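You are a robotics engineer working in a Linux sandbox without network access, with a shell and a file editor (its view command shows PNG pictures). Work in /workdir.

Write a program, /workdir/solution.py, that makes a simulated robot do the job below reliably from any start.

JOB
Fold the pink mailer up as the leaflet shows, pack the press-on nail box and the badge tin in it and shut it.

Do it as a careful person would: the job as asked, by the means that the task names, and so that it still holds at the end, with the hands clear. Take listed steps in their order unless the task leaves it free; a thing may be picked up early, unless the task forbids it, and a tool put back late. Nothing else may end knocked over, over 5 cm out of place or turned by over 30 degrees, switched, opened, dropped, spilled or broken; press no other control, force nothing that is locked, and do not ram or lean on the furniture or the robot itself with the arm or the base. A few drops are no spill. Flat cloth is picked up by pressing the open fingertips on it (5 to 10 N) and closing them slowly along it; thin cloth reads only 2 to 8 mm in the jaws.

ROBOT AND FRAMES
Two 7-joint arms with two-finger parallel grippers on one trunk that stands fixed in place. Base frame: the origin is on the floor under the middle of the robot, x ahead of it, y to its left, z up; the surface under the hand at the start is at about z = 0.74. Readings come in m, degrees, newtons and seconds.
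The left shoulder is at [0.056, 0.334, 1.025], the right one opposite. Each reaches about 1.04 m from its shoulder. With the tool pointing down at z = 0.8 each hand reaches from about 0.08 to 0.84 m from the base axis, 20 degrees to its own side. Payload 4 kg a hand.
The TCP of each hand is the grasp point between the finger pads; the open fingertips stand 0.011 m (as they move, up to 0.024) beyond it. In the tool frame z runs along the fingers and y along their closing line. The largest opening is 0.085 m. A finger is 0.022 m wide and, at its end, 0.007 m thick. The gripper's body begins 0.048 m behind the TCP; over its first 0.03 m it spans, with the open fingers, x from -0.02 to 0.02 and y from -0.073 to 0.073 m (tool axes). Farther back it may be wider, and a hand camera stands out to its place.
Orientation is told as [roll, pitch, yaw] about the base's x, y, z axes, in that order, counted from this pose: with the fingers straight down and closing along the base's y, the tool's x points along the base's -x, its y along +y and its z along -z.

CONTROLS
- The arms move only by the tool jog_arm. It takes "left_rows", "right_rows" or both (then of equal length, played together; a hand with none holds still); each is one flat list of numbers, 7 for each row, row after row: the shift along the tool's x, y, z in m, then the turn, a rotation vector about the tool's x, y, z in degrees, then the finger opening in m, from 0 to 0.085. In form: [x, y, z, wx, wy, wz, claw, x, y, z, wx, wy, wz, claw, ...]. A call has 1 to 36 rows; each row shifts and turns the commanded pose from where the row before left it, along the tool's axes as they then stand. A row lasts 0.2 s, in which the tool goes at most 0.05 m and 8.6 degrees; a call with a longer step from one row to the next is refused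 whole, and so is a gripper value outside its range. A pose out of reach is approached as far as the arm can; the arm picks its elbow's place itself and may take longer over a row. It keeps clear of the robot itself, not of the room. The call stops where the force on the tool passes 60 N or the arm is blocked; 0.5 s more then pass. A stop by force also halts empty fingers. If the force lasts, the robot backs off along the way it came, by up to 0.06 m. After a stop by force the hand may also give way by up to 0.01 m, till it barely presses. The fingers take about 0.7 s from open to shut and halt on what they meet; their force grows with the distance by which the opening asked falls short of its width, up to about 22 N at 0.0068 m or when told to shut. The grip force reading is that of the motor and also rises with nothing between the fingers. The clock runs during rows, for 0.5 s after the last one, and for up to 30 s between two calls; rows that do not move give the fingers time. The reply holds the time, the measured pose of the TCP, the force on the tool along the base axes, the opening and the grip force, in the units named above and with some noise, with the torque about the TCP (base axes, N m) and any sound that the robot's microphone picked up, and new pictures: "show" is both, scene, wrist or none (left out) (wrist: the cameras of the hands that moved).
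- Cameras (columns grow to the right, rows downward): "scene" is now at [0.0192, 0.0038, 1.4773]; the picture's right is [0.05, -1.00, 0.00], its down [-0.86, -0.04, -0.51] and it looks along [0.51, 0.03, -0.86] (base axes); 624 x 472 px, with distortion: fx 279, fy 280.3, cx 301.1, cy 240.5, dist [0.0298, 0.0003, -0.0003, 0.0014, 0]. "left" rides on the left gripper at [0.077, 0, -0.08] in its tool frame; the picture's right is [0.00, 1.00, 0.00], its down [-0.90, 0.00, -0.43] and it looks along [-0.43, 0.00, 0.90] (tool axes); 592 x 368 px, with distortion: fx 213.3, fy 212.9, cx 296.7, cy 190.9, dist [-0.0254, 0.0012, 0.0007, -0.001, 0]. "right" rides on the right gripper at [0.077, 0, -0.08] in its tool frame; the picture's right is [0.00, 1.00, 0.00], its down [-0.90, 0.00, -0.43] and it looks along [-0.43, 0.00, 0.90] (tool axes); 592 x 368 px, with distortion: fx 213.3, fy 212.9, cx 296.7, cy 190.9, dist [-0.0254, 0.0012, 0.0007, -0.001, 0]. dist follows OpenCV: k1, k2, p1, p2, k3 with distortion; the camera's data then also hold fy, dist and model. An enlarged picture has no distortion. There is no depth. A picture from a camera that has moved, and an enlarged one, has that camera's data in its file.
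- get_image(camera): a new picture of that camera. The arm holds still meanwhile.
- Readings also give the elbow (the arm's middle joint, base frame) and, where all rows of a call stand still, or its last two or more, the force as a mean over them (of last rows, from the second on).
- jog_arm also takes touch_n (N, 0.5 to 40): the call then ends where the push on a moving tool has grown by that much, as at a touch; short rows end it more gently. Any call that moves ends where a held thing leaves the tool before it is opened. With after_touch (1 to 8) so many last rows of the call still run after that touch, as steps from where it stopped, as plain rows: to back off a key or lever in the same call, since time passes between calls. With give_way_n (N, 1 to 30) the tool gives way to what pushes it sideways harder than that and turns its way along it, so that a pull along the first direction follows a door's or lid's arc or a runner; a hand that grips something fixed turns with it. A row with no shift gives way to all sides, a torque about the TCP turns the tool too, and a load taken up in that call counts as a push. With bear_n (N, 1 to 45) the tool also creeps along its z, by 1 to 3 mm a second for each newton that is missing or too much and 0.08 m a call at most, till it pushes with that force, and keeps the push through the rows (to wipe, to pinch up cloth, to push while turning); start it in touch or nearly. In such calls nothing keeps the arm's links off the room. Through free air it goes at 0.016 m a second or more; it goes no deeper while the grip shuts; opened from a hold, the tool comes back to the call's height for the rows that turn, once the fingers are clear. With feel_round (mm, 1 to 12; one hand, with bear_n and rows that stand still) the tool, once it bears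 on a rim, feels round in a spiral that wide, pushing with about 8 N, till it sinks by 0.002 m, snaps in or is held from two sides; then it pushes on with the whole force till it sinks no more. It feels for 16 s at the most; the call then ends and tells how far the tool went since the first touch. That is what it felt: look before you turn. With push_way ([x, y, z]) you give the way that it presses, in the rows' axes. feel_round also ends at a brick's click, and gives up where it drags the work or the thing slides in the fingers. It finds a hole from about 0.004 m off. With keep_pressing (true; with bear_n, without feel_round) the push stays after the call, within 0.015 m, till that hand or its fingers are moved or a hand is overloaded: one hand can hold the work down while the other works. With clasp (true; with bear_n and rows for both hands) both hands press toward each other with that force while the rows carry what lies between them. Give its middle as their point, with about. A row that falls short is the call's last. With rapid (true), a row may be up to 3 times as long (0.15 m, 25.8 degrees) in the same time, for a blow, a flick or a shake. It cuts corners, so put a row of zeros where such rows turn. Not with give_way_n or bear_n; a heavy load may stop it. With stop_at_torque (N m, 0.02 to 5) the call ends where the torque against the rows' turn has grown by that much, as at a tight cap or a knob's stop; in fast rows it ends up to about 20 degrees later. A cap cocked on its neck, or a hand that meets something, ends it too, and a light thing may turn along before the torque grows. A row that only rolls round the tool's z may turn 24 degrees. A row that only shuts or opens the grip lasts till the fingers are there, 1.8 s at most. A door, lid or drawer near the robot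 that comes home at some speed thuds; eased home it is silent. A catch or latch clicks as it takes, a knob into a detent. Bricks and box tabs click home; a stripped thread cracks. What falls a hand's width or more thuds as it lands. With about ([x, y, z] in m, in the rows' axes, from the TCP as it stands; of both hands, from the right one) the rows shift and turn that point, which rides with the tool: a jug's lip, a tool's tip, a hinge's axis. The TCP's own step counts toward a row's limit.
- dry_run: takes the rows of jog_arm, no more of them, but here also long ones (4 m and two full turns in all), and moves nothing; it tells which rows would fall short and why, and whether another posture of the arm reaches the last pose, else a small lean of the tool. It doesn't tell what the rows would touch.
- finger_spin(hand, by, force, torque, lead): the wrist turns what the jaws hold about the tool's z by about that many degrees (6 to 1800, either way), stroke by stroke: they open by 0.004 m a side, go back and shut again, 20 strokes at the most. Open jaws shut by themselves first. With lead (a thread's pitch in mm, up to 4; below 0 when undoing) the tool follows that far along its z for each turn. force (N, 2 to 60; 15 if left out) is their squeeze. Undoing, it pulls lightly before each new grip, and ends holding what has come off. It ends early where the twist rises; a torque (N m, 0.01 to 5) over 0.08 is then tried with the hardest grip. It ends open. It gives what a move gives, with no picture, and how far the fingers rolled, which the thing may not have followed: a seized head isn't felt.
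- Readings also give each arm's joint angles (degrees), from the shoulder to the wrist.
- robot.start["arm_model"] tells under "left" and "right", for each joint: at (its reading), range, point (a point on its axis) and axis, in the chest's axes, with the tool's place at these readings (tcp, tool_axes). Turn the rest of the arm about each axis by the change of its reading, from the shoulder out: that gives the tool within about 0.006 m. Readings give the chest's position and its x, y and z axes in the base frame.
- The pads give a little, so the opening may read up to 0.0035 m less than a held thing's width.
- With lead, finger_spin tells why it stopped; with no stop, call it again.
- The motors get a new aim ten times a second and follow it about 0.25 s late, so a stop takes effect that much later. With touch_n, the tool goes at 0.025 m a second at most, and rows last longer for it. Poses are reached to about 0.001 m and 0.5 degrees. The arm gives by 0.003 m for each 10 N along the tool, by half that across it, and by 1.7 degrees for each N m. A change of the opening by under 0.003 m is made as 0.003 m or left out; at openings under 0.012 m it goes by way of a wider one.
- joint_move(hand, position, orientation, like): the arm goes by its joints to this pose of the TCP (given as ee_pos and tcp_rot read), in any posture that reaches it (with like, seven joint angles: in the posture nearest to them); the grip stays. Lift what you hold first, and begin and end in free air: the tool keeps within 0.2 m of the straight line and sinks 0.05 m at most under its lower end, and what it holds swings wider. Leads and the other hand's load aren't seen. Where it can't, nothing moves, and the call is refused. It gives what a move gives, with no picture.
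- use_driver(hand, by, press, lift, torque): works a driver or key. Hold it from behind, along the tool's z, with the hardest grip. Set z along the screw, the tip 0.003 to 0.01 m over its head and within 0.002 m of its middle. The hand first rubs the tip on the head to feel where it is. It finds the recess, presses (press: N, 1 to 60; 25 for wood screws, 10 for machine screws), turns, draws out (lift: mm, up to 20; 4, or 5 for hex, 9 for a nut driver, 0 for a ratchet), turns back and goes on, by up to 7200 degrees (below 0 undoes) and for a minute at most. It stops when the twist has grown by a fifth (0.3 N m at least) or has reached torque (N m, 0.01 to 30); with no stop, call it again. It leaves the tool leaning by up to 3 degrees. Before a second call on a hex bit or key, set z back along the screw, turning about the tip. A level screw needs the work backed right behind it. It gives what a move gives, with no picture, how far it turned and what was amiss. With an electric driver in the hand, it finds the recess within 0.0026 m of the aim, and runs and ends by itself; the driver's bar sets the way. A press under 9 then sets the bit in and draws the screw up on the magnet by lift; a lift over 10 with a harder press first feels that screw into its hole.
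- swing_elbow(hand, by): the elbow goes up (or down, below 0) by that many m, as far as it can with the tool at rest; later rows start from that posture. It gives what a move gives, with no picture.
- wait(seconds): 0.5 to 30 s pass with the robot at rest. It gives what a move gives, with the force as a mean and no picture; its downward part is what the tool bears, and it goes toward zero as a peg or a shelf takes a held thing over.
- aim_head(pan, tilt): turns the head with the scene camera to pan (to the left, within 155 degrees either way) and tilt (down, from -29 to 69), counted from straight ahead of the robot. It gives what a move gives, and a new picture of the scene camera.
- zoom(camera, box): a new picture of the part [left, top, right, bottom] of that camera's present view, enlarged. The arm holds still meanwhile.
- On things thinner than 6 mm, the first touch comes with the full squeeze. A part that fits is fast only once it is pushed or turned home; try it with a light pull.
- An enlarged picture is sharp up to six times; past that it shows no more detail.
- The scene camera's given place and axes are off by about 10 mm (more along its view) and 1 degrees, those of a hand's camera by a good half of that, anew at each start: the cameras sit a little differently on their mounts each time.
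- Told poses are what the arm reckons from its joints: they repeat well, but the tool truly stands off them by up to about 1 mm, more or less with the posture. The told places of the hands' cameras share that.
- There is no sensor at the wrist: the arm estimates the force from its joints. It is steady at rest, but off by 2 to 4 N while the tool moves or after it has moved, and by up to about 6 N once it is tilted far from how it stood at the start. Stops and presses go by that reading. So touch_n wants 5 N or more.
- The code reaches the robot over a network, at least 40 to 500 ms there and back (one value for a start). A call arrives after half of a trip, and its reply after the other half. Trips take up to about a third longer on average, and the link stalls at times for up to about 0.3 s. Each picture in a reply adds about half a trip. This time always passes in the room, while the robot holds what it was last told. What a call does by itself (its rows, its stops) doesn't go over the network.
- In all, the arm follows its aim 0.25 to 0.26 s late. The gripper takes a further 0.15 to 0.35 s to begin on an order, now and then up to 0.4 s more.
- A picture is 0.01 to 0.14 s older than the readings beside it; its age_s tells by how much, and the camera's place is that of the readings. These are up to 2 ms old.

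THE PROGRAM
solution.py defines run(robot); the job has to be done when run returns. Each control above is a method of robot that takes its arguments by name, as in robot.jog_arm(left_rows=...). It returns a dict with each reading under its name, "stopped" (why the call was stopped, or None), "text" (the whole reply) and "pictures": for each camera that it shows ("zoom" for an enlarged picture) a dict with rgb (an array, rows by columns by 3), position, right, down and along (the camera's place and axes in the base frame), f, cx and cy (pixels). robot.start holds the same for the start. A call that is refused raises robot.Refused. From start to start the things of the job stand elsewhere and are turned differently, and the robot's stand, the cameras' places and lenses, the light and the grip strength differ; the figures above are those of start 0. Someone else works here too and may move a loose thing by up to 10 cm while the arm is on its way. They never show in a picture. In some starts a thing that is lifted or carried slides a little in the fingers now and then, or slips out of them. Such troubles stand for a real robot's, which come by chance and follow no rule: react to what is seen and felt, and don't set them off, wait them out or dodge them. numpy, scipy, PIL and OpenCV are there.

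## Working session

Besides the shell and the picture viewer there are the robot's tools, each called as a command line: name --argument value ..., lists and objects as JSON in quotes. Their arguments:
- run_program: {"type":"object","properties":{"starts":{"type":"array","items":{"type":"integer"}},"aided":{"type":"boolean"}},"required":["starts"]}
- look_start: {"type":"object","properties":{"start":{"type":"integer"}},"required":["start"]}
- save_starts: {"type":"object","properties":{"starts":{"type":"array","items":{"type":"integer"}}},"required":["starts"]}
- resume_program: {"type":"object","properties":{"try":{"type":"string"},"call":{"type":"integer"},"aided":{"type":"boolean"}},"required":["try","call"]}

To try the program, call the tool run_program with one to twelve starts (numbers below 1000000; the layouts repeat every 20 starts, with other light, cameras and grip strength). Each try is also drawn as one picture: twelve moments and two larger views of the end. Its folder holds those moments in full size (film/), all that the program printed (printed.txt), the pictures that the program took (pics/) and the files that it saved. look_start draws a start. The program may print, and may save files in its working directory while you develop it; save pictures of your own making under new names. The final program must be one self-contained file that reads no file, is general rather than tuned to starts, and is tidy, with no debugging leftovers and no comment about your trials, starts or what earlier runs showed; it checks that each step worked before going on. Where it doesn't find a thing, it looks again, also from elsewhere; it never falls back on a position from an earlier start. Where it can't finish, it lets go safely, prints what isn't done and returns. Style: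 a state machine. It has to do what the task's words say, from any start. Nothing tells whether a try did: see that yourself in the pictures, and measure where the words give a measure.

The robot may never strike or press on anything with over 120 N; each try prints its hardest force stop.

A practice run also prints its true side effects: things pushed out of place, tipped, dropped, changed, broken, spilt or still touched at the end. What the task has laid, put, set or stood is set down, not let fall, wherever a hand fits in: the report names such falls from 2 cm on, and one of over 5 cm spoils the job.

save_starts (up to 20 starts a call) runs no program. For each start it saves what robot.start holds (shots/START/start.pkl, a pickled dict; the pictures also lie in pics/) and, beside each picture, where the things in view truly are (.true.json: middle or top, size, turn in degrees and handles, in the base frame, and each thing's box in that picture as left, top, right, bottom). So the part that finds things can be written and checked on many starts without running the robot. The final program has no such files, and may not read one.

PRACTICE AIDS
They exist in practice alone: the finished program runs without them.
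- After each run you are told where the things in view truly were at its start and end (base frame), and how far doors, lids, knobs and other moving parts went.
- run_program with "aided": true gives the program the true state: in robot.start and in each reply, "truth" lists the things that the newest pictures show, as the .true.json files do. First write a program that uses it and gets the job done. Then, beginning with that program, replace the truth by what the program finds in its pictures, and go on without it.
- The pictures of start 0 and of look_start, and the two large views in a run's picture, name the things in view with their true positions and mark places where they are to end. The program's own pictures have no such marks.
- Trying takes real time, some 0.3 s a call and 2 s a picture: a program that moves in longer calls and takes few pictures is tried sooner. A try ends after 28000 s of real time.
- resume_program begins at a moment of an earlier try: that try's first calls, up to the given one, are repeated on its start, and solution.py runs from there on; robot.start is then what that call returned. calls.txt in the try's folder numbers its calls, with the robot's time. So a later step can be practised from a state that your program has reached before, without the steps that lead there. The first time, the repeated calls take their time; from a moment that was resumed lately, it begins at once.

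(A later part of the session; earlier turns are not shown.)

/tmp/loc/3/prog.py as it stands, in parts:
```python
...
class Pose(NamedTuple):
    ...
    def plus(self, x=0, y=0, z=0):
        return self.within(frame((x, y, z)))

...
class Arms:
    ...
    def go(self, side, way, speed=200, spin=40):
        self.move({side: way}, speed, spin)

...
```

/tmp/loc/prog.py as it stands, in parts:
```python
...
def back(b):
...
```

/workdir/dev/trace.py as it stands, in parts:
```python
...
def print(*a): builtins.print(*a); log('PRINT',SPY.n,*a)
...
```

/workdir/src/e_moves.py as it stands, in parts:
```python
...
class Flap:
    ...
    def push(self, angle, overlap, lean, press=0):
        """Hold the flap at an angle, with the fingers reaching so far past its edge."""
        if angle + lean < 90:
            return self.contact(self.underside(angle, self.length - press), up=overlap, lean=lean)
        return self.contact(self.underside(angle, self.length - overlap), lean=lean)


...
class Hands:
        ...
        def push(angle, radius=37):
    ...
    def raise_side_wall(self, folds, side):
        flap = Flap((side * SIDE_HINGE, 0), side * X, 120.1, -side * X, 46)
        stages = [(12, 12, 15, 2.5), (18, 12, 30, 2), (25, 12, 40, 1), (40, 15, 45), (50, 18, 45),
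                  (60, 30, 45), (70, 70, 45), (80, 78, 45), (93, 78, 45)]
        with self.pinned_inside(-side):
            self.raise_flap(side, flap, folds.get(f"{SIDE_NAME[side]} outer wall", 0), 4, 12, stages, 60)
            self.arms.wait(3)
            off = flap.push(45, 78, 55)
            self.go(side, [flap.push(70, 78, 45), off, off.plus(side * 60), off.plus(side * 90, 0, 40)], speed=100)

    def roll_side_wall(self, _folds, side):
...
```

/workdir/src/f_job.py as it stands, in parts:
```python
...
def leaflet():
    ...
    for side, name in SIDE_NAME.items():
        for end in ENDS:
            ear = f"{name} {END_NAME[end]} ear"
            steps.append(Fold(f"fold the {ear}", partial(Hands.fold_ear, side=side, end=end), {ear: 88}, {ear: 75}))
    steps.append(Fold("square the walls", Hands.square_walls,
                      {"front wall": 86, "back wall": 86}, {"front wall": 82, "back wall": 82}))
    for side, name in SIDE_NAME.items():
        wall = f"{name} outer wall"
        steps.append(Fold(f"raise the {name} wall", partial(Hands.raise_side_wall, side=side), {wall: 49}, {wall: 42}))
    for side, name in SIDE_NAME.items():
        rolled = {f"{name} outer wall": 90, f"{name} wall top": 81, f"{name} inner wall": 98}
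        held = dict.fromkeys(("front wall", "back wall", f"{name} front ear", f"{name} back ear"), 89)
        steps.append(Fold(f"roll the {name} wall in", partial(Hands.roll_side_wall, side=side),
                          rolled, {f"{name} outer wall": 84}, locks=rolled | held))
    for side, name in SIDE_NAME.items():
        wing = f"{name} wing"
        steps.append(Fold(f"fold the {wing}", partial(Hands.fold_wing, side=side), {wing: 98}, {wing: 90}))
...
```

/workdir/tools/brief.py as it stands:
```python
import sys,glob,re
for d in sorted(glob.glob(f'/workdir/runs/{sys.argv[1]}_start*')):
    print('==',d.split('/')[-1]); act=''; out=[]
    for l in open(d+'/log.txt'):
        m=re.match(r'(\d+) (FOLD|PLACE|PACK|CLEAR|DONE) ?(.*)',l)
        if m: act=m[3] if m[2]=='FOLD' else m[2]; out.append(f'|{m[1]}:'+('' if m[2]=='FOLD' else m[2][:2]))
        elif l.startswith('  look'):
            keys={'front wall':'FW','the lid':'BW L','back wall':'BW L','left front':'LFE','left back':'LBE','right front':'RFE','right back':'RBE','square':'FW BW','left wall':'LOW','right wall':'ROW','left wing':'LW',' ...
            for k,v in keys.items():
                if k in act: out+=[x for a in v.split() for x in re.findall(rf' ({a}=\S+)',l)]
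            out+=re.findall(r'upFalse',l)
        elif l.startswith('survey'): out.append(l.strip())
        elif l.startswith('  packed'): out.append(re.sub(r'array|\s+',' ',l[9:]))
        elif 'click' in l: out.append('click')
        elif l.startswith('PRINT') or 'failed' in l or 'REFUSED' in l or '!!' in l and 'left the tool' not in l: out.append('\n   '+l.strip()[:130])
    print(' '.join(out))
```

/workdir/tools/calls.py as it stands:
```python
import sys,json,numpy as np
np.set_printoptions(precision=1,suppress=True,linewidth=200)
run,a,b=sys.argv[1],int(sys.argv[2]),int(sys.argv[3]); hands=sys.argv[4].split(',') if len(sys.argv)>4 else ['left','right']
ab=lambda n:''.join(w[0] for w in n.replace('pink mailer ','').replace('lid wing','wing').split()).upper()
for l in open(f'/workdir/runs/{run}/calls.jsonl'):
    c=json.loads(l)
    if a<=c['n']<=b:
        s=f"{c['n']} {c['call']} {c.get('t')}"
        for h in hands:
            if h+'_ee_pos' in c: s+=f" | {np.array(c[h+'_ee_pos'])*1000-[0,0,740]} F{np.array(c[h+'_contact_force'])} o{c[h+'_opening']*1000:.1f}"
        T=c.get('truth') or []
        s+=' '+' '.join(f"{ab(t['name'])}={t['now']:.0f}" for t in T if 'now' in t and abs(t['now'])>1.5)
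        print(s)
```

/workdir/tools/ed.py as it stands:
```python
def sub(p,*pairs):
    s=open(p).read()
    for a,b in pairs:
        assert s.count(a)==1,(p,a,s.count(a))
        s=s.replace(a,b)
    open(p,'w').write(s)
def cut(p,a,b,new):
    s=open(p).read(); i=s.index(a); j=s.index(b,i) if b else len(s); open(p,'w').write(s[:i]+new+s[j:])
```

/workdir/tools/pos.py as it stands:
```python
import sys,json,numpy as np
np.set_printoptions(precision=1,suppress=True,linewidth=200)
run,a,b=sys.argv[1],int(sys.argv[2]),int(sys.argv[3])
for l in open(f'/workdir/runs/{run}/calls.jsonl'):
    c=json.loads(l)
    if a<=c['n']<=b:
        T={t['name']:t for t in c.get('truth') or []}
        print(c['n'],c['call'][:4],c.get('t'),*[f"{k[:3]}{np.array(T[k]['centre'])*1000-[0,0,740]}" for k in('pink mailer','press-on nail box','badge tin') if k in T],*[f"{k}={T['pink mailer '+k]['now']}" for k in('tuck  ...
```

```bash
cd /workdir && python - <<'E'
import json
for l in open('runs/044_start10/calls.jsonl'):
    d=json.loads(l)
    if d.get('n')==241 or d.get('i')==241 or d.get('call')==241:
        for k,v in d.items():
            print(k, str(v)[:1500])
E
head -c 600 runs/044_start10/calls.jsonl; python tools/pos.py 044_start10 238 243; cat dev/spy.py dev/trace.py
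```

```text
stopped stopped in row 13 (right hand): the force on the tool passed its limit at 60 N (the readings are from after the stop); the commanded pose is now the measured one
t 506.3
left_ee_pos [0.4429, 0.0269, 0.769]
left_tcp_rot [-10.2, -10.7, 1.1]
left_contact_force [0.5, 3.4, 2.0]
left_ft_torque [-0.25, 0.13, -0.17]
left_opening 0.0
left_grasp_force 21.0
left_joint angles [-4.0, 68.9, -73.6, 112.0, 89.7, 60.7, 71.4]
left_elbow [0.4489, 0.3671, 1.1821]
right_ee_pos [0.439, -0.1389, 0.8013]
right_tcp_rot [-0.5, 45.5, -90.5]
right_contact_force [0.1, -0.3, 0.8]
right_ft_torque [-0.1, 0.07, -0.07]
right_opening 0.046
right_grasp_force 0.0
right_joint angles [-46.6, 76.1, -71.9, 118.1, 52.0, 28.5, 45.5]
right_elbow [0.3319, -0.632, 1.132]
right joints allow a turn about the tool's z of [330.0, -150.0]
chest position [-0.0002, 0.0002, 1.0249]
chest axes [[1.0, 0.0, 0.0001], [0.0, 1.0, 0.0], [-0.0001, 0.0, 1.0]]
head pan, tilt [-0.1, 57.1]
stops so far 1, the hardest at 60 N
stopped in row 13 (right hand) the force on the tool passed its limit at 60 N (the readings are from after the stop); the commanded pose is now the measured one
truth [{'name': 'pink mailer', 'centre': [0.44, -0.002, 0.742], 'size': [0.186, 0.103, 0.003], 'yaw': -90.0, 'tilt': 1, 'foot_top_z': [0.74, 0.745]}, {'name': 'press-on nail box', 'centre': [0.508, 0.344, 0.749], 'size': [0.09, 0.055, 0.018], 'yaw': -89.0, 'tilt': 0, 'foot_top_z': [0.74, 0.758]}, {'name': 'pink mailer inside', 'top': [0.444, -0.002, 0.744], 'size': [0.142, 0.076], 'yaw': -90.0}, {'name': 'badge tin', 'centre': [0.512, -0.316, 0.749], 'size': [0.054, 0.054, 0.018], 'yaw': -87.0, 'tilt': 0, 'foot_top_z': [0.74, 0.758]}, {'name': 'pink mailer right wall top', 'centre': [0.441, -0.116, 0.801], 'moves': 'turns', 'axis': [-1.0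, 0.0, 0.0], 'pivot': [0.441, -0.115, 0.798], 'now': 0.4, 'shut_open': [90.0, 0.0]}, {'name': 'pink mailer right inner wall', 'centre': [0.441, -0.126, 0.831], 'handles': [[0.441, -0.133, 0.851]], 'moves': 'turns', 'axis': [-1.0, 0.0, 0.0], 'pivot': [0.441, -0.117, 0.804], 'now': 1.1, 'shut_open': [90.0, 0.0]}, {'name': 'pink mailer right outer wall', 'centre': [0.441, -0.105, 0.771], 'moves': 'turns', 'axis': [-1.0, 0.0, 0.0], 'pivot': [0.441, -0.095, 0.743], 'now': 69.6, 'shut_open': [90.0, 0.0]}, {'name': 'pink mailer back wall', 'centre': [0.494, -0.002, 0.771], 'moves': 'turns', 'axis': [0.0, -1.0, 0.01], 'pivot': [0.492, -0.002, 0.742], 'now': 85.0, 'shut_open': [90.0, 0.0]}, {'name': 'pink mailer front wall', 'centre': [0.387, -0.002, 0.771], 'moves': 'turns', 'axis': [0.0, 1.0, -0.01], 'pivot': [0.389, -0.002, 0.742], 'now': 86.4, 'shut_open
call jog_arm
n 241
{"stopped": null, "t": 0.0, "left_ee_pos": [0.4782, 0.2575, 1.01], "left_tcp_rot": [0.2, 0.1, 0.1], "left_contact_force": [0.0, 0.0, 0.0], "left_ft_torque": [0.0, 0.0, 0.0], "left_opening": 0.0852, "left_grasp_force": 0.0, "left_joint angles": [-28.9, 29.0, -59.9, 90.5, 25.8, 75.6, 145.5], "left_elbow": [0.2299, 0.4342, 1.395], "right_ee_pos": [0.4938, -0.2269, 1.0634], "right_tcp_rot": [0.1, 0.0, 0.0], "right_contact_force": [0.0, 0.0, 0.0], "right_ft_torque": [0.0, 0.0, 0.0], "right_opening": 0.0852, "right_grasp_force": 0.2, "right_joint angles": [-24.3, 31.1, -64.3, 79.0, 27.8, 86.7, 141.9238 jog_ 499.9 pin[440.  -3.   1.] pre[508. 344.   9.] bad[ 512. -316.    9.] lid=1.1 [-3.0, 9.1, 28.5] [-1.3, -5.8, -0.5]
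239 get_ None pin[440.  -3.   1.] pre[508. 344.   9.] bad[ 512. -316.    9.] lid=1.1 None None
240 jog_ 503.1 pin[440.  -3.   1.] pre[508. 344.   9.] bad[ 512. -316.    9.] lid=1.1 [-2.6, 8.7, 28.3] [0.6, -0.3, 2.1]
241 jog_ 506.3 pin[440.  -2.   2.] pre[508. 344.   9.] bad[ 512. -316.    9.] lid=1.1 [0.5, 3.4, 2.0] [0.1, -0.3, 0.8]
242 jog_ 509.8 pin[441.  -2.   1.] pre[508. 344.   9.] bad[ 512. -316.    9.] lid=1.1 [1.2, 2.5, 1.1] [-0.2, 2.0, 2.3]
243 jog_ 512.9 pin[441.  -2.   1.] pre[508. 344.   9.] bad[ 512. -316.    9.] lid=1.1 [1.3, 2.2, 0.9] [-1.1, 1.3, 0.8]


# ---- development only
import builtins, json
np.set_printoptions(precision=1, suppress=True, linewidth=200)
def log(*a):
    with open('log.txt', 'a') as f: builtins.print(*a, file=f)
class Spy:
    def __init__(s, r):
        s.r = r; s.start = r.start; s.Refused = r.Refused; s.T = {}; s.n = 0; s.t = 0; s.keep('start', r.start)
    def keep(s, name, r):
        s.t = r.get('t', s.t); s.fresh = r.get('truth') or getattr(s, 'fresh', [])
        for t in r.get('truth') or []: s.T[t['name'].replace('pink mailer ', '')] = t
        with open('calls.jsonl', 'a') as f:
            builtins.print(json.dumps(dict({k: v for k, v in r.items() if k not in ('pictures', 'text', 'arm_model', 'M')}, call=name, n=s.n), default=lambda o: np.asarray(o).tolist()), file=f)
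        extra = [l for l in r.get('text', '').split('\n') if not l.startswith(('t:', 'left_', 'right_', 'chest', 'head', 'stopped', 'stops so', 'left joints', 'right joints'))]
        if name in ('jog_arm', 'joint_move', 'wait') and (extra or r['stopped']): log('   !!', s.n, s.t, name, r['stopped'], extra)
    def __getattr__(s, name):
        if name == 'fresh': raise AttributeError
        def call(**kw):
            s.n += 1
            try: r = getattr(s.r, name)(**kw)
            except s.Refused as e: log('   REFUSED', name, e); raise
            s.keep(name, r); return r
        return call
def _ab(n): return ''.join(w[0] for w in n.replace('pink mailer ','').replace('lid wing','wing').split()).upper()
_PIV={'front wall':(0,-51.5),'back wall':(0,51.5),'left outer wall':(-93.2,0),'right outer wall':(93.2,0)}
def _trace(cls,name,after):
    f=getattr(cls,name)
    def g(self,*a,**k):
        r=f(self,*a,**k); after(self,r,*a); return r
    setattr(cls,name,g)
def _look(job,r,hoped=None):
    m=job.mailer; T=SPY.fresh; tr={_ab(t['name']):t['now'] for t in T if 'now' in t}; e=''
    P=[(_PIV[t['name'][12:]],t['pivot']) for t in T if t['name'][12:] in _PIV]+[((0,0),t['centre']) for t in T if t['name']=='pink mailer']
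    if P: e=m.place-least_squares(lambda p:np.r_[np.ravel([(apply(on_table(*p),(*a,0))-from_base(b))[:2] for a,b in P]),1e-3*(p-m.place)],m.place).x
    show=dict.fromkeys(['front wall','back wall','lid',*(hoped or [])])
    log('  look',SPY.n,SPY.t,m.place,'err',e,' '.join(f"{_ab(n)}={m.folds[n]:.0f}"+(f"/{tr[_ab(n)]:.0f}" if _ab(n) in tr else '') for n in show if n in m.folds),'ag %.2f %.2f'%(agreement(_V[0],m),agreement(_V[0],m,hoped or PANELS)),*_N); _N.clear()
    with open('looks.pkl','ab') as f: pickle.dump((SPY.n,tuple(m),dict(job.eyes.errors),job.span,len(job.steps),job.loose,job.hand_for,job.eyes.head_sees),f)
    if type(SPY.r).__name__=='Sim': SPY.r.snap(str(SPY.n)); log('     hits',SPY.r.say())
import pickle
_V=[None]; _N=[]; _tm=track_mailer
def track_mailer(views,*a): _V[0]=views; r=_tm(views,*a); r or log('   track failed',SPY.n); return r
_trace(Job,'look',_look)
_trace(Job,'survey',lambda j,r:log('survey',SPY.t,j.mailer.place,np.array(j.span),j.eyes.head_sees))
_trace(Job,'choose',lambda j,r:log(SPY.n,r.name,j.steps[0].name if r is State.FOLD else list(j.loose.values()) if r.name in('CLEAR','PACK') else ''))
_trace(Eyes,'find_packed',lambda j,r,n,m:log('  packed',n,r,[apply(np.linalg.inv(m.frame),from_base(t['centre'])) for t in SPY.fresh if n in t['name']]))
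_trace(Eyes,'sees_card_at',lambda j,r,*a:_N.append('up%s'%r))
_trace(Arms,'lag',lambda j,r,s:_N.append('lag%s'%r))
_trace(Arms,'opening',lambda j,r,s:_N.append('o%.1f'%r))
def print(*a): builtins.print(*a); log('PRINT',SPY.n,*a)
def run(robot):
    global SPY
    SPY=Spy(robot); job=Job(SPY)
    if 'setup' in globals(): setup(job)
    job.run()
```

```bash
cd /workdir && python tools/calls.py 044_start3 379 412 | cut -c1-200; python tools/pos.py 044_start3 379 390
```

```text
379 zoom None RW=97 LW=98 RWT=81 LWT=82 ROW=90 LOW=90 RFE=89 LFE=89 RIW=98 LIW=97 RBE=89 LBE=89
380 zoom None RW=97 LW=98 RWT=81 LWT=82 ROW=90 LOW=90 RFE=89 LFE=89 RIW=98 LIW=97 RBE=89 LBE=89
381 jog_arm 864.4 | [380.9 419.5 256.4] F[-0.1 -0.9 -0.2] o0.0 | [ 501.  -314.1   81.2] F[ 3.   0.9 -0.2] o85.3 RBE=89 RWT=81 ROW=90 RW=97 RIW=98 RFE=89 BW=89 FW=89 LW=98 LWT=82
382 wait 865.8 | [380.9 419.5 256.4] F[-0.3 -1.1 -0.2] o0.0 | [ 500.9 -314.    81. ] F[ 3.   0.9 -0.2] o85.3 RBE=89 RWT=81 ROW=90 RW=97 RIW=98 RFE=89 BW=89 FW=89 LW=98 LWT=82
383 get_image None RBE=89 RWT=81 ROW=90 RW=97 RIW=98 RFE=89 BW=89 FW=89 LW=98 LWT=82
384 jog_arm 868.2 | [380.9 419.5 256.4] F[-0.1 -0.9  0.4] o0.0 | [ 501.3 -314.6   55.8] F[ 4.4 -1.1 -2.6] o85.3 RBE=89 ROW=90 RWT=81 RIW=98 RW=97 RFE=89 BW=89 FW=89 LW=98 LWT=82
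385 jog_arm 869.9 | [380.8 419.5 256.4] F[-0.2 -1.1  0.4] o0.0 | [ 501.1 -314.6   18.4] F[ 3.9 -2.8 -1.6] o85.3 RBE=89 ROW=90 RWT=81 RIW=98 RFE=89 RW=97 BW=89 FW=89 LW=98 LWT=82
386 jog_arm 872.0 | [380.8 419.5 256.4] F[-0.2 -1.   0.3] o0.0 | [ 500.  -313.3   28.4] F[ 2.5 -1.6 -1.2] o51.1 RBE=89 ROW=90 RWT=81 RIW=98 RFE=89 RW=97 BW=89 FW=89 LW=98 LWT=82
387 jog_arm 875.2 | [380.8 419.5 256.4] F[-0.3 -1.   0.3] o0.0 | [ 501.8 -314.3   28.4] F[ 2.6 -0.8 -1.2] o85.3 RBE=89 ROW=90 RWT=81 RIW=98 RFE=89 RW=97 BW=89 FW=89 LW=98 LWT=82
388 jog_arm 877.3 | [380.9 419.5 256.4] F[-0.2 -1.   0.3] o0.0 | [ 501.8 -314.9   55.8] F[ 1.9 -0.2 -1.6] o85.3 RBE=89 ROW=90 RWT=81 RIW=98 RW=97 RFE=89 BW=89 FW=89 LW=98 LWT=82
389 jog_arm 878.5 | [380.9 419.5 256.4] F[-0.3 -1.   0.3] o0.0 | [ 501.2 -313.    81.5] F[ 2.6 -1.8 -0.9] o85.3 RBE=89 RWT=81 ROW=90 RW=97 RIW=98 RFE=89 BW=89 FW=89 LW=98 LWT=82
390 jog_arm 881.0 | [380.9 419.5 256.4] F[-0.1 -0.9  0.8] o0.0 | [ 379.8 -419.6  256.5] F[ 1.7 -1.2 -0.6] o0.0 RW=97 LW=98 LWT=82 RWT=81 LOW=90 ROW=90 LFE=89 RFE=89 LIW=97 RIW=98 LBE=89 RBE=89
391 jog_arm 882.8 | [379.8 419.6 256.2] F[ 0.6 -0.9  0.6] o0.0 | [ 380.2 -419.4  256.5] F[ 1.7 -0.9 -0.4] o0.0 RW=97 LW=98 RWT=81 LWT=82 ROW=90 LOW=90 LFE=89 RFE=89 RIW=98 LIW=97 RBE=89 LBE=89
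392 zoom None RW=97 LW=98 RWT=81 LWT=82 ROW=90 LOW=90 RFE=89 LFE=89 RIW=98 LIW=97 RBE=89 LBE=89
393 zoom None RW=97 LW=98 RWT=81 LWT=82 ROW=90 LOW=90 LFE=89 RFE=89 RIW=98 LIW=97 RBE=89 LBE=89
394 zoom None RW=97 LW=98 RWT=81 LWT=82 ROW=90 LOW=90 LFE=89 RFE=89 RIW=98 LIW=97 RBE=89 LBE=89
395 zoom None RW=97 LW=98 RWT=81 LWT=82 ROW=90 LOW=90 RFE=89 LFE=89 RIW=98 LIW=97 RBE=89 LBE=89
396 jog_arm 887.5 | [388.8 196.4 223.7] F[-0.7 -1.  -0.3] o85.3 | [ 388.4 -196.9  224.2] F[ 0.3 -1.7  0.2] o85.3 RW=97 LW=98 LWT=82 RWT=81 LFE=89 RFE=89 LOW=90 ROW=90 LIW=97 RIW=98 LBE=89
397 wait 888.9 | [389.1 196.9 223.7] F[-0.3 -1.  -0.3] o85.3 | [ 388.7 -197.   224.3] F[ 0.5 -1.6  0.1] o85.3 RW=97 LW=98 LWT=82 RWT=81 LFE=89 RFE=89 LOW=90 ROW=90 LIW=97 RIW=98 LBE=89
398 get_image None RW=97 LW=98 LWT=82 RWT=81 LFE=89 RFE=89 LOW=90 ROW=90 LIW=97 RIW=98 LBE=89
399 get_image None RW=97 LW=98 LWT=82 RWT=81 LFE=89 RFE=89 LOW=90 ROW=90 LIW=97 RIW=98 LBE=89
400 jog_arm 892.0 | [379.5 420.2 256.2] F[ 0.  -2.3  0.1] o0.0 | [ 380.4 -420.   256.8] F[ 1.9 -0.4 -0.9] o0.0 RW=97 LW=98 RWT=81 LWT=82 LOW=90 ROW=90 LFE=89 RFE=89 RIW=98 LIW=97 RBE=89 LBE=89
401 zoom None RW=97 LW=98 RWT=81 LWT=82 ROW=90 LOW=90 LFE=89 RFE=89 RIW=98 LIW=97 RBE=89 LBE=89
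402 zoom None RW=97 LW=98 RWT=81 LWT=82 ROW=90 LOW=90 LFE=89 RFE=89 RIW=98 LIW=97 RBE=89 LBE=89
403 jog_arm 895.8 | [379.8 420.1 256.2] F[ 0.  -1.2  0.7] o0.0 | [ 480.4 -263.9   80.9] F[ 2.  -1.5 -1.3] o85.3 RWT=81 RBE=89 ROW=90 RW=97 RIW=98 RFE=89 BW=89 FW=89 LW=98 LIW=97
404 wait 897.2 | [379.9 420.  256.3] F[ 0.1 -1.4  0.6] o0.0 | [ 480.4 -264.    80.7] F[ 1.5 -1.4 -1.5] o85.3 RWT=81 RBE=89 ROW=90 RW=97 RIW=98 RFE=89 BW=89 FW=89 LW=98 LIW=97
405 get_image None RWT=81 RBE=89 ROW=90 RW=97 RIW=98 RFE=89 BW=89 FW=89 LW=98 LIW=97
406 jog_arm 898.9 | [379.9 419.9 256.3] F[ 0.  -1.4  0.8] o0.0 | [ 479.6 -264.6   55.2] F[ 3.7 -1.6 -2. ] o85.3 RBE=89 ROW=90 RWT=81 RIW=98 RFE=89 RW=97 BW=89 FW=89 LW=98 LIW=97
407 jog_arm 900.6 | [379.9 420.  256.3] F[ 0.  -1.4  0.8] o0.0 | [ 480.2 -265.    19.1] F[ 1.7 -0.3 -1.5] o85.3 RBE=89 ROW=90 RIW=98 RWT=81 RFE=89 RW=97 BW=89 FW=89 LIW=97 LBE=89
408 jog_arm 902.6 | [379.9 420.  256.3] F[-0.1 -1.5  0.7] o0.0 | [ 478.  -263.3   28.2] F[ 2.2 -0.5 -3.3] o52.9 RBE=89 ROW=90 RWT=81 RIW=98 RFE=89 RW=97 BW=89 FW=89 LW=98 LIW=97
409 jog_arm 903.8 | [379.9 420.  256.3] F[ 0.1 -1.7  1.1] o0.0 | [ 478.  -263.2   43.7] F[ 2.7 -1.7 -2.5] o52.9 RBE=89 ROW=90 RWT=81 RIW=98 RFE=89 RW=97 BW=89 FW=89 LW=98 LIW=97
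410 jog_arm 905.7 | [379.9 419.9 256.3] F[ 0.  -1.6  1.3] o0.0 | [ 370.3 -189.8   43.8] F[ 2.7 -1.8 -1.6] o52.9 RFE=89 ROW=90 RWT=81 RIW=98 RBE=89 RW=97 FW=89 BW=89 LFE=89 LIW=97
411 zoom None RFE=89 ROW=90 RWT=81 RIW=98 RBE=89 RW=97 FW=89 BW=89 LFE=89 LIW=97
412 jog_arm 909.1 | [379.9 420.2 256.3] F[-0.7 -1.9  0.9] o0.0 | [434.2 -16.9 105.3] F[ 1.9 -1.6 -1.2] o52.9 RW=97 RWT=81 FW=89 BW=89 RIW=98 LW=98 ROW=90 RFE=89 RBE=89 LWT=82
379 zoom None pin[435.   0.   1.] pre[440.  38.  12.] bad[ 504. -317.    9.] None None
380 zoom None pin[435.   0.   1.] pre[440.  38.  12.] bad[ 504. -317.    9.] None None
381 jog_ 864.4 pin[435.   0.   1.] pre[440.  38.  12.] bad[ 504. -317.    9.] tuck flap=1.3 lid=-1.2 [-0.1, -0.9, -0.2] [3.0, 0.9, -0.2]
382 wait 865.8 pin[435.   0.   1.] pre[440.  38.  12.] bad[ 504. -317.    9.] tuck flap=1.3 lid=-1.2 [-0.3, -1.1, -0.2] [3.0, 0.9, -0.2]
383 get_ None pin[435.   0.   1.] pre[440.  38.  12.] bad[ 504. -317.    9.] tuck flap=1.3 lid=-1.2 None None
384 jog_ 868.2 pin[435.   0.   1.] pre[440.  38.  12.] bad[ 483. -267.    9.] tuck flap=1.3 lid=-1.2 [-0.1, -0.9, 0.4] [4.4, -1.1, -2.6]
385 jog_ 869.9 pin[435.   0.   1.] pre[440.  38.  12.] bad[ 483. -267.    9.] tuck flap=1.3 lid=-1.2 [-0.2, -1.1, 0.4] [3.9, -2.8, -1.6]
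386 jog_ 872.0 pin[435.   0.   1.] pre[440.  38.  12.] bad[ 483. -267.    9.] tuck flap=1.3 lid=-1.2 [-0.2, -1.0, 0.3] [2.5, -1.6, -1.2]
387 jog_ 875.2 pin[435.   0.   1.] pre[440.  38.  12.] bad[ 483. -267.    9.] tuck flap=1.3 lid=-1.2 [-0.3, -1.0, 0.3] [2.6, -0.8, -1.2]
388 jog_ 877.3 pin[435.   0.   1.] pre[440.  38.  12.] bad[ 483. -267.    9.] tuck flap=1.3 lid=-1.2 [-0.2, -1.0, 0.3] [1.9, -0.2, -1.6]
389 jog_ 878.5 pin[435.   0.   1.] pre[440.  38.  12.] bad[ 483. -267.    9.] tuck flap=1.3 lid=-1.2 [-0.3, -1.0, 0.3] [2.6, -1.8, -0.9]
390 jog_ 881.0 pin[435.   0.   1.] pre[440.  38.  12.] bad[ 483. -267.    9.] [-0.1, -0.9, 0.8] [1.7, -1.2, -0.6]
```

```bash
cd /workdir && cat tools/res.py && python - <<'E'
exec(open('tools/ed.py').read())
sub('src/e_moves.py',("""        stages = [(12, 12, 15, 2.5), (18, 12, 30, 2), (25, 12, 40, 1), (40, 15, 45), (50, 18, 45),
                  (60, 30, 45), (70, 70, 45), (80, 78, 45), (93, 78, 45)]
""","""        stages = [(12, 12, 15, 2.5), (18, 12, 30, 2), (25, 12, 40, 1), (40, 15, 45), (50, 18, 45)]
        stages += [(angle, 32, 45) for angle in range(61, 102, 10)]
"""),("""            off = flap.push(45, 78, 55)
            self.go(side, [flap.push(70, 78, 45), off, off.plus(side * 60), off.plus(side * 90, 0, 40)], speed=100)
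""","""            back = [flap.push(angle, 32, 50) for angle in (80, 60, 41)]
            self.go(side, back + [back[-1].plus(side * 30), back[-1].plus(side * 55, 0, 20)], speed=100)
"""))
E
grep -n "look" runs/044_start10/log.txt | sed -n 10,18p | cut -c1-150; python tools/res.py 044_start10 206 8
```

```text
# res.py RUN LOOKCALL NSTEPS_LEFT|- [extra.py ...] -> solution.py that goes on from that look; prints the call to resume from
import sys,pickle,glob,json,numpy as np
run,n=sys.argv[1],int(sys.argv[2]); f=open(f'/workdir/runs/{run}/looks.pkl','rb')
while True:
    L=pickle.load(f)
    if L[0]>=n: break
n,(place,folds),errors,span,left,loose,hand_for,sees=L
if sys.argv[3]!='-': left=int(sys.argv[3])
J=lambda o:repr(json.loads(json.dumps(o,default=lambda a:np.asarray(a).tolist())))
s=''.join(open(a).read() for a in sorted(glob.glob('/workdir/src/*.py'))+['/workdir/dev/spy.py','/workdir/dev/trace.py'])+f'''
LOOSE={list(loose)}; UNTIL=0
def extra(job): pass
def setup(job):
    def survey():
        job.eyes.aim_head(); job.eyes.errors={{k:np.array(v) for k,v in {J(errors)}.items()}}; job.eyes.head_sees={sees}
        job.mailer=Mailer(np.array({J(place)}),{J(folds)}); job.span={J(span)}; job.hand_for={J(hand_for)}
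        for st in job.steps[:len(job.steps)-{left}]: job.mailer=job.mailer.folded(st.locks)
        job.steps=job.steps[len(job.steps)-{left}:]; job.loose=dict.fromkeys(LOOSE); job.handled=set(ITEM_FINDERS)-set(LOOSE); job.arms.aim=dict(HOME)
        for sd in SIDES: job.arms.readings=dict(job.arms.readings); job.arms.readings[SIDE_NAME[sd]+'_joint angles']=[0]*7; job.arms.take_posture(sd)
        return extra(job) or State.CHOOSE
    job.survey=survey; ch=job.choose
    job.choose=lambda:State.DONE if len(job.steps)<=UNTIL else ch()
'''+''.join(open(a).read() for a in sys.argv[4:])
open('/workdir/solution.py','w').write(s)
C=[l.split() for l in open(f'/workdir/runs/{run}/calls.txt')]
print('look',n,'left',left,'resume from',max(int(c[0]) for c in C if c[0].isdigit() and int(c[0])<=n and c[3] in('jog_arm','joint_move')))
21:  look 160 340.9 [444.5  -0.5 -90.7] err [ 0.8  1.5 -0.4] FW=80 BW=75 L=3 LBE=91/91 ag 0.95 0.87
23:  look 175 374.4 [443.5  -0.5 -90.6] err [ 0.5  1.5 -0.6] FW=80 BW=74 L=3 RFE=91/90 ag 0.94 0.80
25:  look 190 407.8 [442.2  -0.5 -90.5] err [ 0.2  1.5 -0.5] FW=80 BW=73 L=5 RBE=91/90 ag 0.94 0.87
27:  look 206 440.1 [441.1  -0.6 -90.5] err [ 0.5  1.4 -0.8] FW=86 BW=85 L=3 ag 0.95 0.92
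29:  look 226 480.1 [439.8  -0.7 -90.5] err [ 0.8  1.3 -0.5] FW=86 BW=85 L=3 LOW=48/48 ag 0.95 0.89 lag[-5.5  0.4  1.5] upTrue
33:  look 253 532.8 [439.9  -0.4 -90.3] err [ 0.6  1.6 -0.6] FW=86 BW=84 L=3 ROW=35/35 ag 0.95 0.90 lag[7.8 0.1 1.3] upTrue
35:  look 268 564.8 [439.    0.2 -90.2] err [ 0.6  1.5 -0.5] FW=86 BW=84 L=2 ROW=49/49 ag 0.96 0.90
38:  look 290 612.6 [438.1   0.4 -90.4] err [ 0.8  1.1 -0.7] FW=88 BW=88 L=3 LOW=90/90 LWT=81/81 LIW=98/98 ag 0.95 0.88
41:  look 307 646.5 [436.4   0.8 -90.4] err [ 0.8  1.5 -0.7] FW=89 BW=89 L=2 ROW=90/90 RWT=81/81 RIW=98/98 ag 0.93 0.90
look 206 left 8 resume from 205
```

View /workdir/runs/044_start10/film.png

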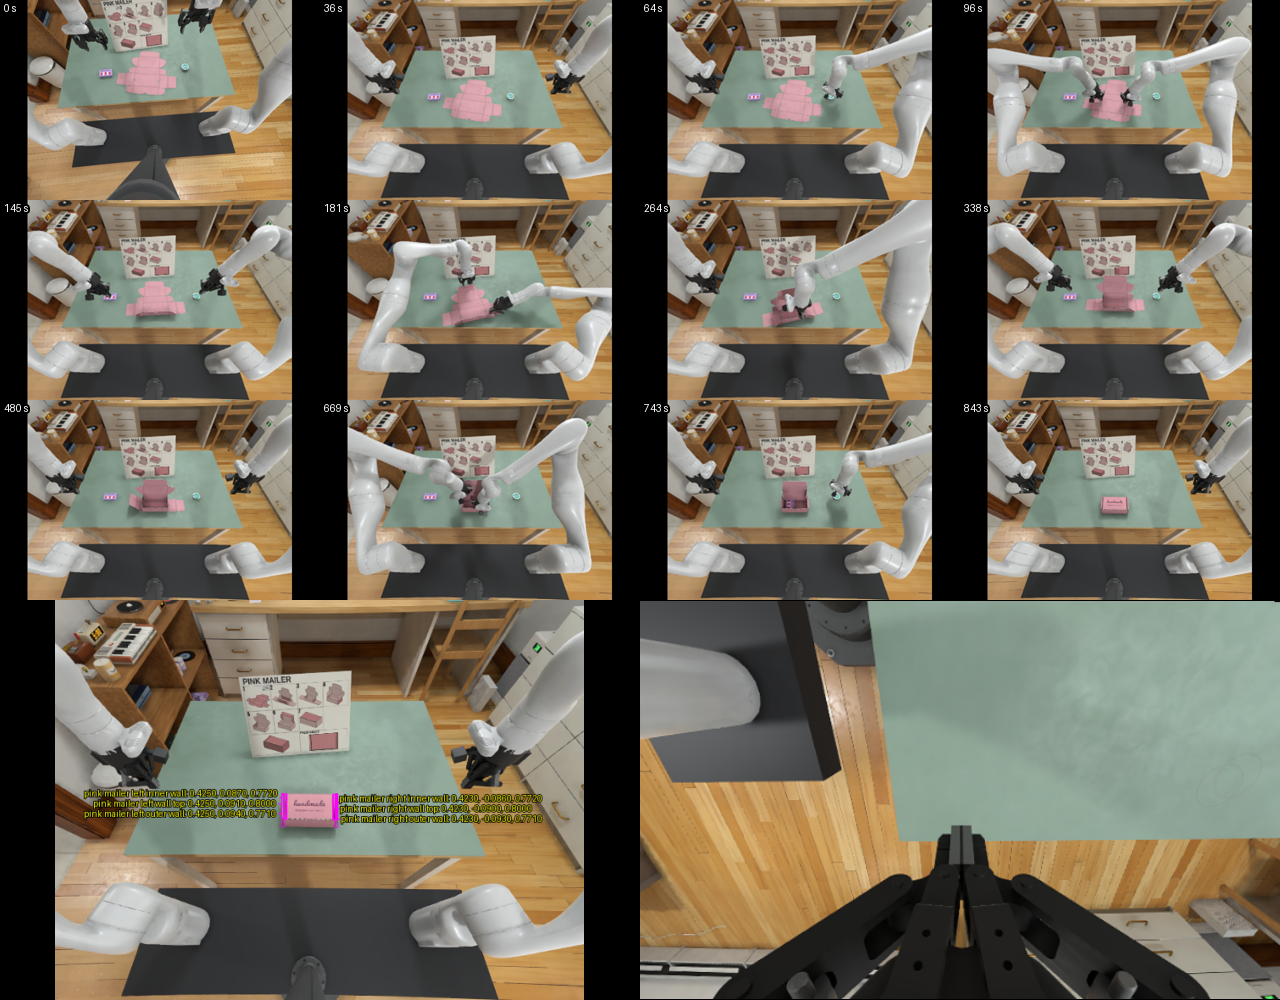

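```bash
cd /workdir && echo "UNTIL=4" >> solution.py
```

```text
(no output)
```

resume_program --try "044_start10" --call 205 --aided true

```text
start 10: the program ran to its end; ended at 592 s after 77 calls; force stops 0; side effects: none; picture: runs/045_start10/film.png
truly, at the start (base frame, m): pink mailer middle [0.43, 0.021, 0.741], turned -99.0 degrees; press-on nail box middle [0.508, 0.314, 0.749], turned -87.0 degrees; pink mailer inside top [0.434, 0.02, 0.743], turned -99.0 degrees; badge tin middle [0.512, -0.272, 0.749], turned -86.0 degrees; pink mailer left inner wall middle [0.46, 0.205, 0.741], turned to -0.0 degrees (shut 90.0, open 0.0); pink mailer left wall top middle [0.455, 0.174, 0.741], turned to -0.0 degrees (shut 90.0, open 0.0); pink mailer left outer wall middle [0.449, 0.142, 0.741], turned to -0.0 degrees (shut 90.0, open 0.0); pink mailer left back ear middle [0.526, 0.119, 0.741], turned to 0.0 degrees (shut 90.0, open 0.0); pink mailer left front ear middle [0.37, 0.144, 0.741], turned to -0.0 degrees (shut 90.0, open 0.0); pink mailer left lid wing middle [0.604, 0.097, 0.741], turned to 0.0 degrees (shut 90.0, open 0.0); pink mailer right inner wall middle [0.4, -0.163, 0.741], turned to -0.0 degrees (shut 90.0, open 0.0); pink mailer right back ear middle [0.49, -0.103, 0.741], turned to 0.0 degrees (shut 90.0, open 0.0); pink mailer right wall top middle [0.405, -0.132, 0.741], turned to -0.0 degrees (shut 90.0, open 0.0); pink mailer right lid wing middle [0.571, -0.107, 0.741], turned to 0.0 degrees (shut 90.0, open 0.0); pink mailer right outer wall middle [0.41, -0.1, 0.741], turned to -0.0 degrees (shut 90.0, open 0.0); pink mailer back wall middle [0.51, 0.008, 0.741], turned to -0.0 degrees (shut 90.0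, open 0.0)
truly, at the end (base frame, m): pink mailer middle [0.436, -0.002, 0.741], turned -90.0 degrees; press-on nail box middle [0.508, 0.344, 0.749], turned -89.0 degrees; pink mailer inside top [0.44, -0.002, 0.743], turned -90.0 degrees; badge tin middle [0.512, -0.316, 0.749], turned -87.0 degrees; pink mailer right lid wing middle [0.489, -0.105, 0.85], turned to 1.4 degrees (shut 90.0, open 0.0); pink mailer left lid wing middle [0.489, 0.101, 0.85], turned to -0.9 degrees (shut 90.0, open 0.0); pink mailer right wall top middle [0.436, -0.092, 0.8], turned to 81.4 degrees (shut 90.0, open 0.0); pink mailer left wall top middle [0.436, 0.088, 0.8], turned to 80.4 degrees (shut 90.0, open 0.0); pink mailer right outer wall middle [0.436, -0.095, 0.771], turned to 89.6 degrees (shut 90.0, open 0.0); pink mailer right front ear middle [0.407, -0.092, 0.769], turned to 89.4 degrees (shut 90.0, open 0.0); pink mailer left outer wall middle [0.436, 0.092, 0.771], turned to 89.6 degrees (shut 90.0, open 0.0); pink mailer left front ear middle [0.407, 0.088, 0.769], turned to 89.4 degrees (shut 90.0, open 0.0); pink mailer right inner wall middle [0.436, -0.088, 0.772], turned to 97.8 degrees (shut 90.0, open 0.0); pink mailer left inner wall middle [0.436, 0.084, 0.772], turned to 98.8 degrees (shut 90.0, open 0.0); pink mailer tuck flap middle [0.489, -0.002, 0.925], turned to 1.3 degrees (shut 90.0, open 0.0)
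truly, parts that move: pink mailer left inner wall turns from 90 (shut) to 0 (open) degrees: -0 at the start, -0 to 108.7 on the way, 98.8 at the end; pink mailer left wall top turns from 90 (shut) to 0 (open) degrees: -0 at the start, -0 to 96.2 on the way, 80.4 at the end; pink mailer left outer wall turns from 90 (shut) to 0 (open) degrees: -0 at the start, -0 to 90.5 on the way, 89.6 at the end; pink mailer left back ear turns from 90 (shut) to 0 (open) degrees: 0 at the start, -23.6 to 155.4 on the way, 89.4 at the end; pink mailer left front ear turns from 90 (shut) to 0 (open) degrees: -0 at the start, -29.4 to 154.6 on the way, 89.4 at the end; pink mailer left lid wing turns from 90 (shut) to 0 (open) degrees: 0 at the start, -0.9 to 0 on the way, -0.9 at the end; pink mailer right inner wall turns from 90 (shut) to 0 (open) degrees: -0 at the start, -0 to 108 on the way, 97.8 at the end; pink mailer right back ear turns from 90 (shut) to 0 (open) degrees: 0 at the start, -23.6 to 155.1 on the way, 89.4 at the end
The mailer is folded, packed and shut.
```

```bash
cd /workdir && python tools/brief.py 045; python tools/calls.py 045_start10 8 46 | grep -v zoom | cut -c1-210
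```

```text
== 045_start10
|4: LOW=52/49 |24: ROW=53/49 |44: click LOW=90/90 |61: click ROW=90/90 
   PRINT 77 The mailer is folded, packed and shut.
8 jog_arm 451.3 | [423.3 268.  222.8] F[ 1.   2.2 -0.9] o0.0 | [441.5 -28.6  35.3] F[-1.   0.2  1.5] o0.0 BW=86 FW=86 RBE=90 RFE=90 LBE=91 LFE=89
9 jog_arm 452.6 | [422.9 268.  223. ] F[ 1.1  2.3 -0.9] o0.0 | [442.8 -28.9  27.3] F[-4.9 -5.6 32.8] o0.0 BW=86 FW=86 RBE=90 RFE=90 LBE=91 LFE=89
11 jog_arm 456.5 | [442.1 235.2  26.3] F[ 0.   1.3 -2.5] o46.0 | [442.9 -28.8  27.3] F[-4.6 -5.5 33.1] o0.0 BW=86 FW=86 RBE=90 RFE=90 LBE=91 LFE=89
12 jog_arm 458.4 | [442.  224.7  21.9] F[ 1.5 10.3  3.6] o46.0 | [442.9 -28.8  27.3] F[-4.6 -5.8 33.1] o0.0 BW=86 FW=86 RBE=90 RFE=90 LBE=91 LFE=89
13 jog_arm 459.3 | [441.9 224.8  21.9] F[1.3 9.5 3.3] o46.4 | [442.9 -28.8  27.3] F[-4.7 -5.7 33.1] o0.0 BW=86 FW=86 RBE=90 RFE=90 LBE=91 LFE=89
14 jog_arm 460.8 | [445.4 224.1  28. ] F[-0.5  7.1 -1.9] o46.0 | [442.9 -28.8  27.3] F[-4.8 -6.  33.7] o0.0 LIW=3 BW=86 FW=86 RBE=90 RFE=90 LWT=3 LOW=3 LBE=91 LFE=89
15 jog_arm 462.9 | [443.1 223.1  24. ] F[ 2.   9.2 -1. ] o46.0 | [442.9 -28.8  27.3] F[-4.7 -5.8 33.4] o0.0 LIW=4 BW=86 FW=86 RBE=90 RFE=90 LWT=4 LOW=2 LBE=91 LFE=89
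16 get_image None LIW=4 BW=86 FW=86 RBE=90 RFE=90 LWT=4 LOW=2 LBE=91 LFE=89
17 jog_arm 466.3 | [442.8 215.5  50.9] F[ 0.5  2.6 -1. ] o46.0 | [442.9 -28.8  27.3] F[-4.6 -5.7 33.1] o0.0 LIW=8 BW=86 FW=86 RBE=90 RFE=90 LWT=9 LOW=16 LBE=91 LFE=89
18 jog_arm 470.0 | [441.8 100.8  95.5] F[ 1.   3.6 -2.1] o46.0 | [443.  -28.7  27.3] F[-4.6 -5.3 33. ] o0.0 LIW=12 LWT=18 BW=85 FW=86 LOW=90 RBE=90 RFE=90 LBE=91 LFE=90
19 wait 473.7 | [441.8 100.7  95.6] F[ 1.2  3.5 -2. ] o46.0 | [443.  -28.7  27.3] F[-4.6 -5.3 32.8] o0.0 LIW=12 LWT=18 BW=85 FW=86 LOW=90 RBE=90 RFE=90 LBE=91 LFE=90
20 jog_arm 476.5 | [443.1 239.1  84.1] F[ 1.8  0.4 -2.2] o46.0 | [443.  -28.6  27.3] F[-4.5 -5.3 33. ] o0.0 BW=85 FW=86 RBE=90 RFE=90 LWT=7 LBE=91 LFE=89
21 jog_arm 480.5 | [423.5 268.1 222.6] F[ 1.3  1.5 -1.3] o0.0 | [ 419.1 -268.9  223. ] F[-1.7  1.5  2.1] o0.0 LWT=7 LOW=49 RFE=90 LFE=89 RBE=90 LBE=91
22 jog_arm 483.6 | [379.5 419.9 256. ] F[ 0.6  3.2 -2.8] o0.0 | [ 380.5 -418.9  256.2] F[-1.1 -0.2 -1.1] o0.0 LWT=7 LOW=49 RFE=90 LFE=89 RBE=90 LBE=91
26 jog_arm 489.8 | [428.2  27.8  98.6] F[ 0.2  1.1 -0.8] o0.0 | [ 417.9 -268.3  222.3] F[-2.7  0.6  0.5] o0.0 FW=86 LFE=89 BW=85 LBE=91 LOW=49 LWT=7 RFE=90 RBE=90
28 jog_arm 491.1 | [441.6  27.3  35.6] F[ 0.   3.  -0.8] o0.0 | [ 417.9 -268.2  222.3] F[-2.4  0.8  0.3] o0.0 BW=85 FW=86 LBE=91 LFE=89 LOW=49 LWT=7 RBE=90 RFE=90
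29 jog_arm 492.4 | [441.8  27.8  27.7] F[-4.3 10.2 29.1] o0.0 | [ 417.4 -268.1  222.6] F[-2.6  0.8  0.2] o0.0 BW=85 FW=86 LBE=91 LFE=89 LOW=49 LWT=7 RBE=90 RFE=90
31 jog_arm 497.0 | [441.9  27.7  27.7] F[-4.1 10.3 29.5] o0.0 | [ 438.3 -236.6   26.3] F[-0.4  2.4  0.2] o46.4 BW=85 FW=86 LBE=91 LFE=89 LOW=49 LWT=7 RBE=90 RFE=90
32 jog_arm 499.0 | [441.9  27.7  27.7] F[-4.  10.4 29.3] o0.0 | [ 438.6 -227.7   21.5] F[ -2.4 -11.3   4.2] o46.4 BW=85 FW=86 LBE=91 LFE=89 LOW=49 LWT=7 RBE=90 RFE=90
33 jog_arm 499.9 | [441.9  27.7  27.7] F[-3.9 10.4 29.6] o0.0 | [ 438.7 -227.7   21.4] F[-0.5 -6.8  2.5] o46.0 BW=85 FW=86 LBE=91 LFE=89 LOW=49 LWT=7 RBE=90 RFE=90
34 jog_arm 501.4 | [441.9  27.7  27.7] F[-4.2 10.7 29.7] o0.0 | [ 435.1 -227.1   27.8] F[ 0.4 -6.3 -0.7] o46.4 RIW=3 BW=85 FW=86 LBE=91 LFE=89 RWT=3 LOW=49 ROW=3 LWT=7 RBE=90 RFE=90
35 jog_arm 503.5 | [441.9  27.7  27.7] F[-4.1 10.3 29.4] o0.0 | [ 437.2 -226.2   23.7] F[-0.3 -5.9  1.6] o46.4 RIW=4 BW=85 FW=86 LBE=91 LFE=89 RWT=4 LOW=49 ROW=2 LWT=7 RBE=90 RFE=90
36 get_image None RIW=4 BW=85 FW=86 LBE=91 LFE=89 RWT=5 LOW=49 ROW=2 LWT=7 RBE=90 RFE=90
37 jog_arm 506.9 | [442.   27.7  27.7] F[-4.  10.2 29.4] o0.0 | [ 439.  -219.    50.8] F[ 0.2 -0.9  0.5] o46.4 RIW=9 BW=85 FW=86 LBE=91 LFE=89 RWT=10 LOW=49 ROW=16 LWT=7 RBE=90 RFE=90
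38 jog_arm 510.6 | [442.   27.6  27.7] F[-3.8 10.1 29.3] o0.0 | [ 439.3 -103.8   95.5] F[-0.9 -1.8  0.8] o46.4 RIW=12 RWT=19 BW=85 FW=86 ROW=90 LBE=91 LFE=89 RBE=91 RFE=90 LOW=49
39 wait 514.4 | [442.   27.6  27.7] F[-3.9 10.  29.4] o0.0 | [ 439.3 -103.8   95.6] F[-0.8 -1.6  1. ] o46.4 RIW=12 RWT=19 BW=85 FW=86 ROW=90 LBE=91 LFE=89 RBE=91 RFE=90 LOW=49
40 jog_arm 517.8 | [442.1  27.5  27.7] F[-3.8  9.9 29.3] o0.0 | [ 438.1 -240.7   83.1] F[-1.6  1.9  1.2] o46.4 BW=85 FW=86 LBE=91 LFE=89 LOW=49 LWT=7 RWT=8 RBE=90 RFE=90
41 jog_arm 520.9 | [422.5 268.3 223.1] F[ 1.6  0.9 -1.8] o0.0 | [ 418.5 -268.4  222.3] F[-2.4  0.   0.1] o0.0 RWT=8 LWT=7 ROW=49 LOW=49 RFE=90 LFE=89 RBE=90 LBE=91
42 jog_arm 524.0 | [380.4 420.4 256.4] F[ 0.   1.2 -1.3] o0.0 | [ 380.2 -420.3  256. ] F[-1.1  0.  -1.8] o0.0 RWT=8 LWT=7 ROW=49 LOW=49 RFE=90 LFE=89 RBE=90 LBE=91
46 jog_arm 530.4 | [420.8 268.5 223. ] F[ 0.5  1.7 -2. ] o0.0 | [426.3 -28.6  98.7] F[0.3 0.9 0.4] o0.0 FW=86 RFE=90 BW=85 RBE=90 ROW=49 RWT=8 LFE=89 LBE=91
```

```bash
cd /workdir && python - <<'E'
exec(open('tools/ed.py').read())
sub('src/f_job.py',("{wall: 49}, {wall: 42}","{wall: 52}, {wall: 44}"))
E
cp -r src bak/src_046; cat src/*.py dev/spy.py dev/trace.py > solution.py
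```

```text
(no output)
```

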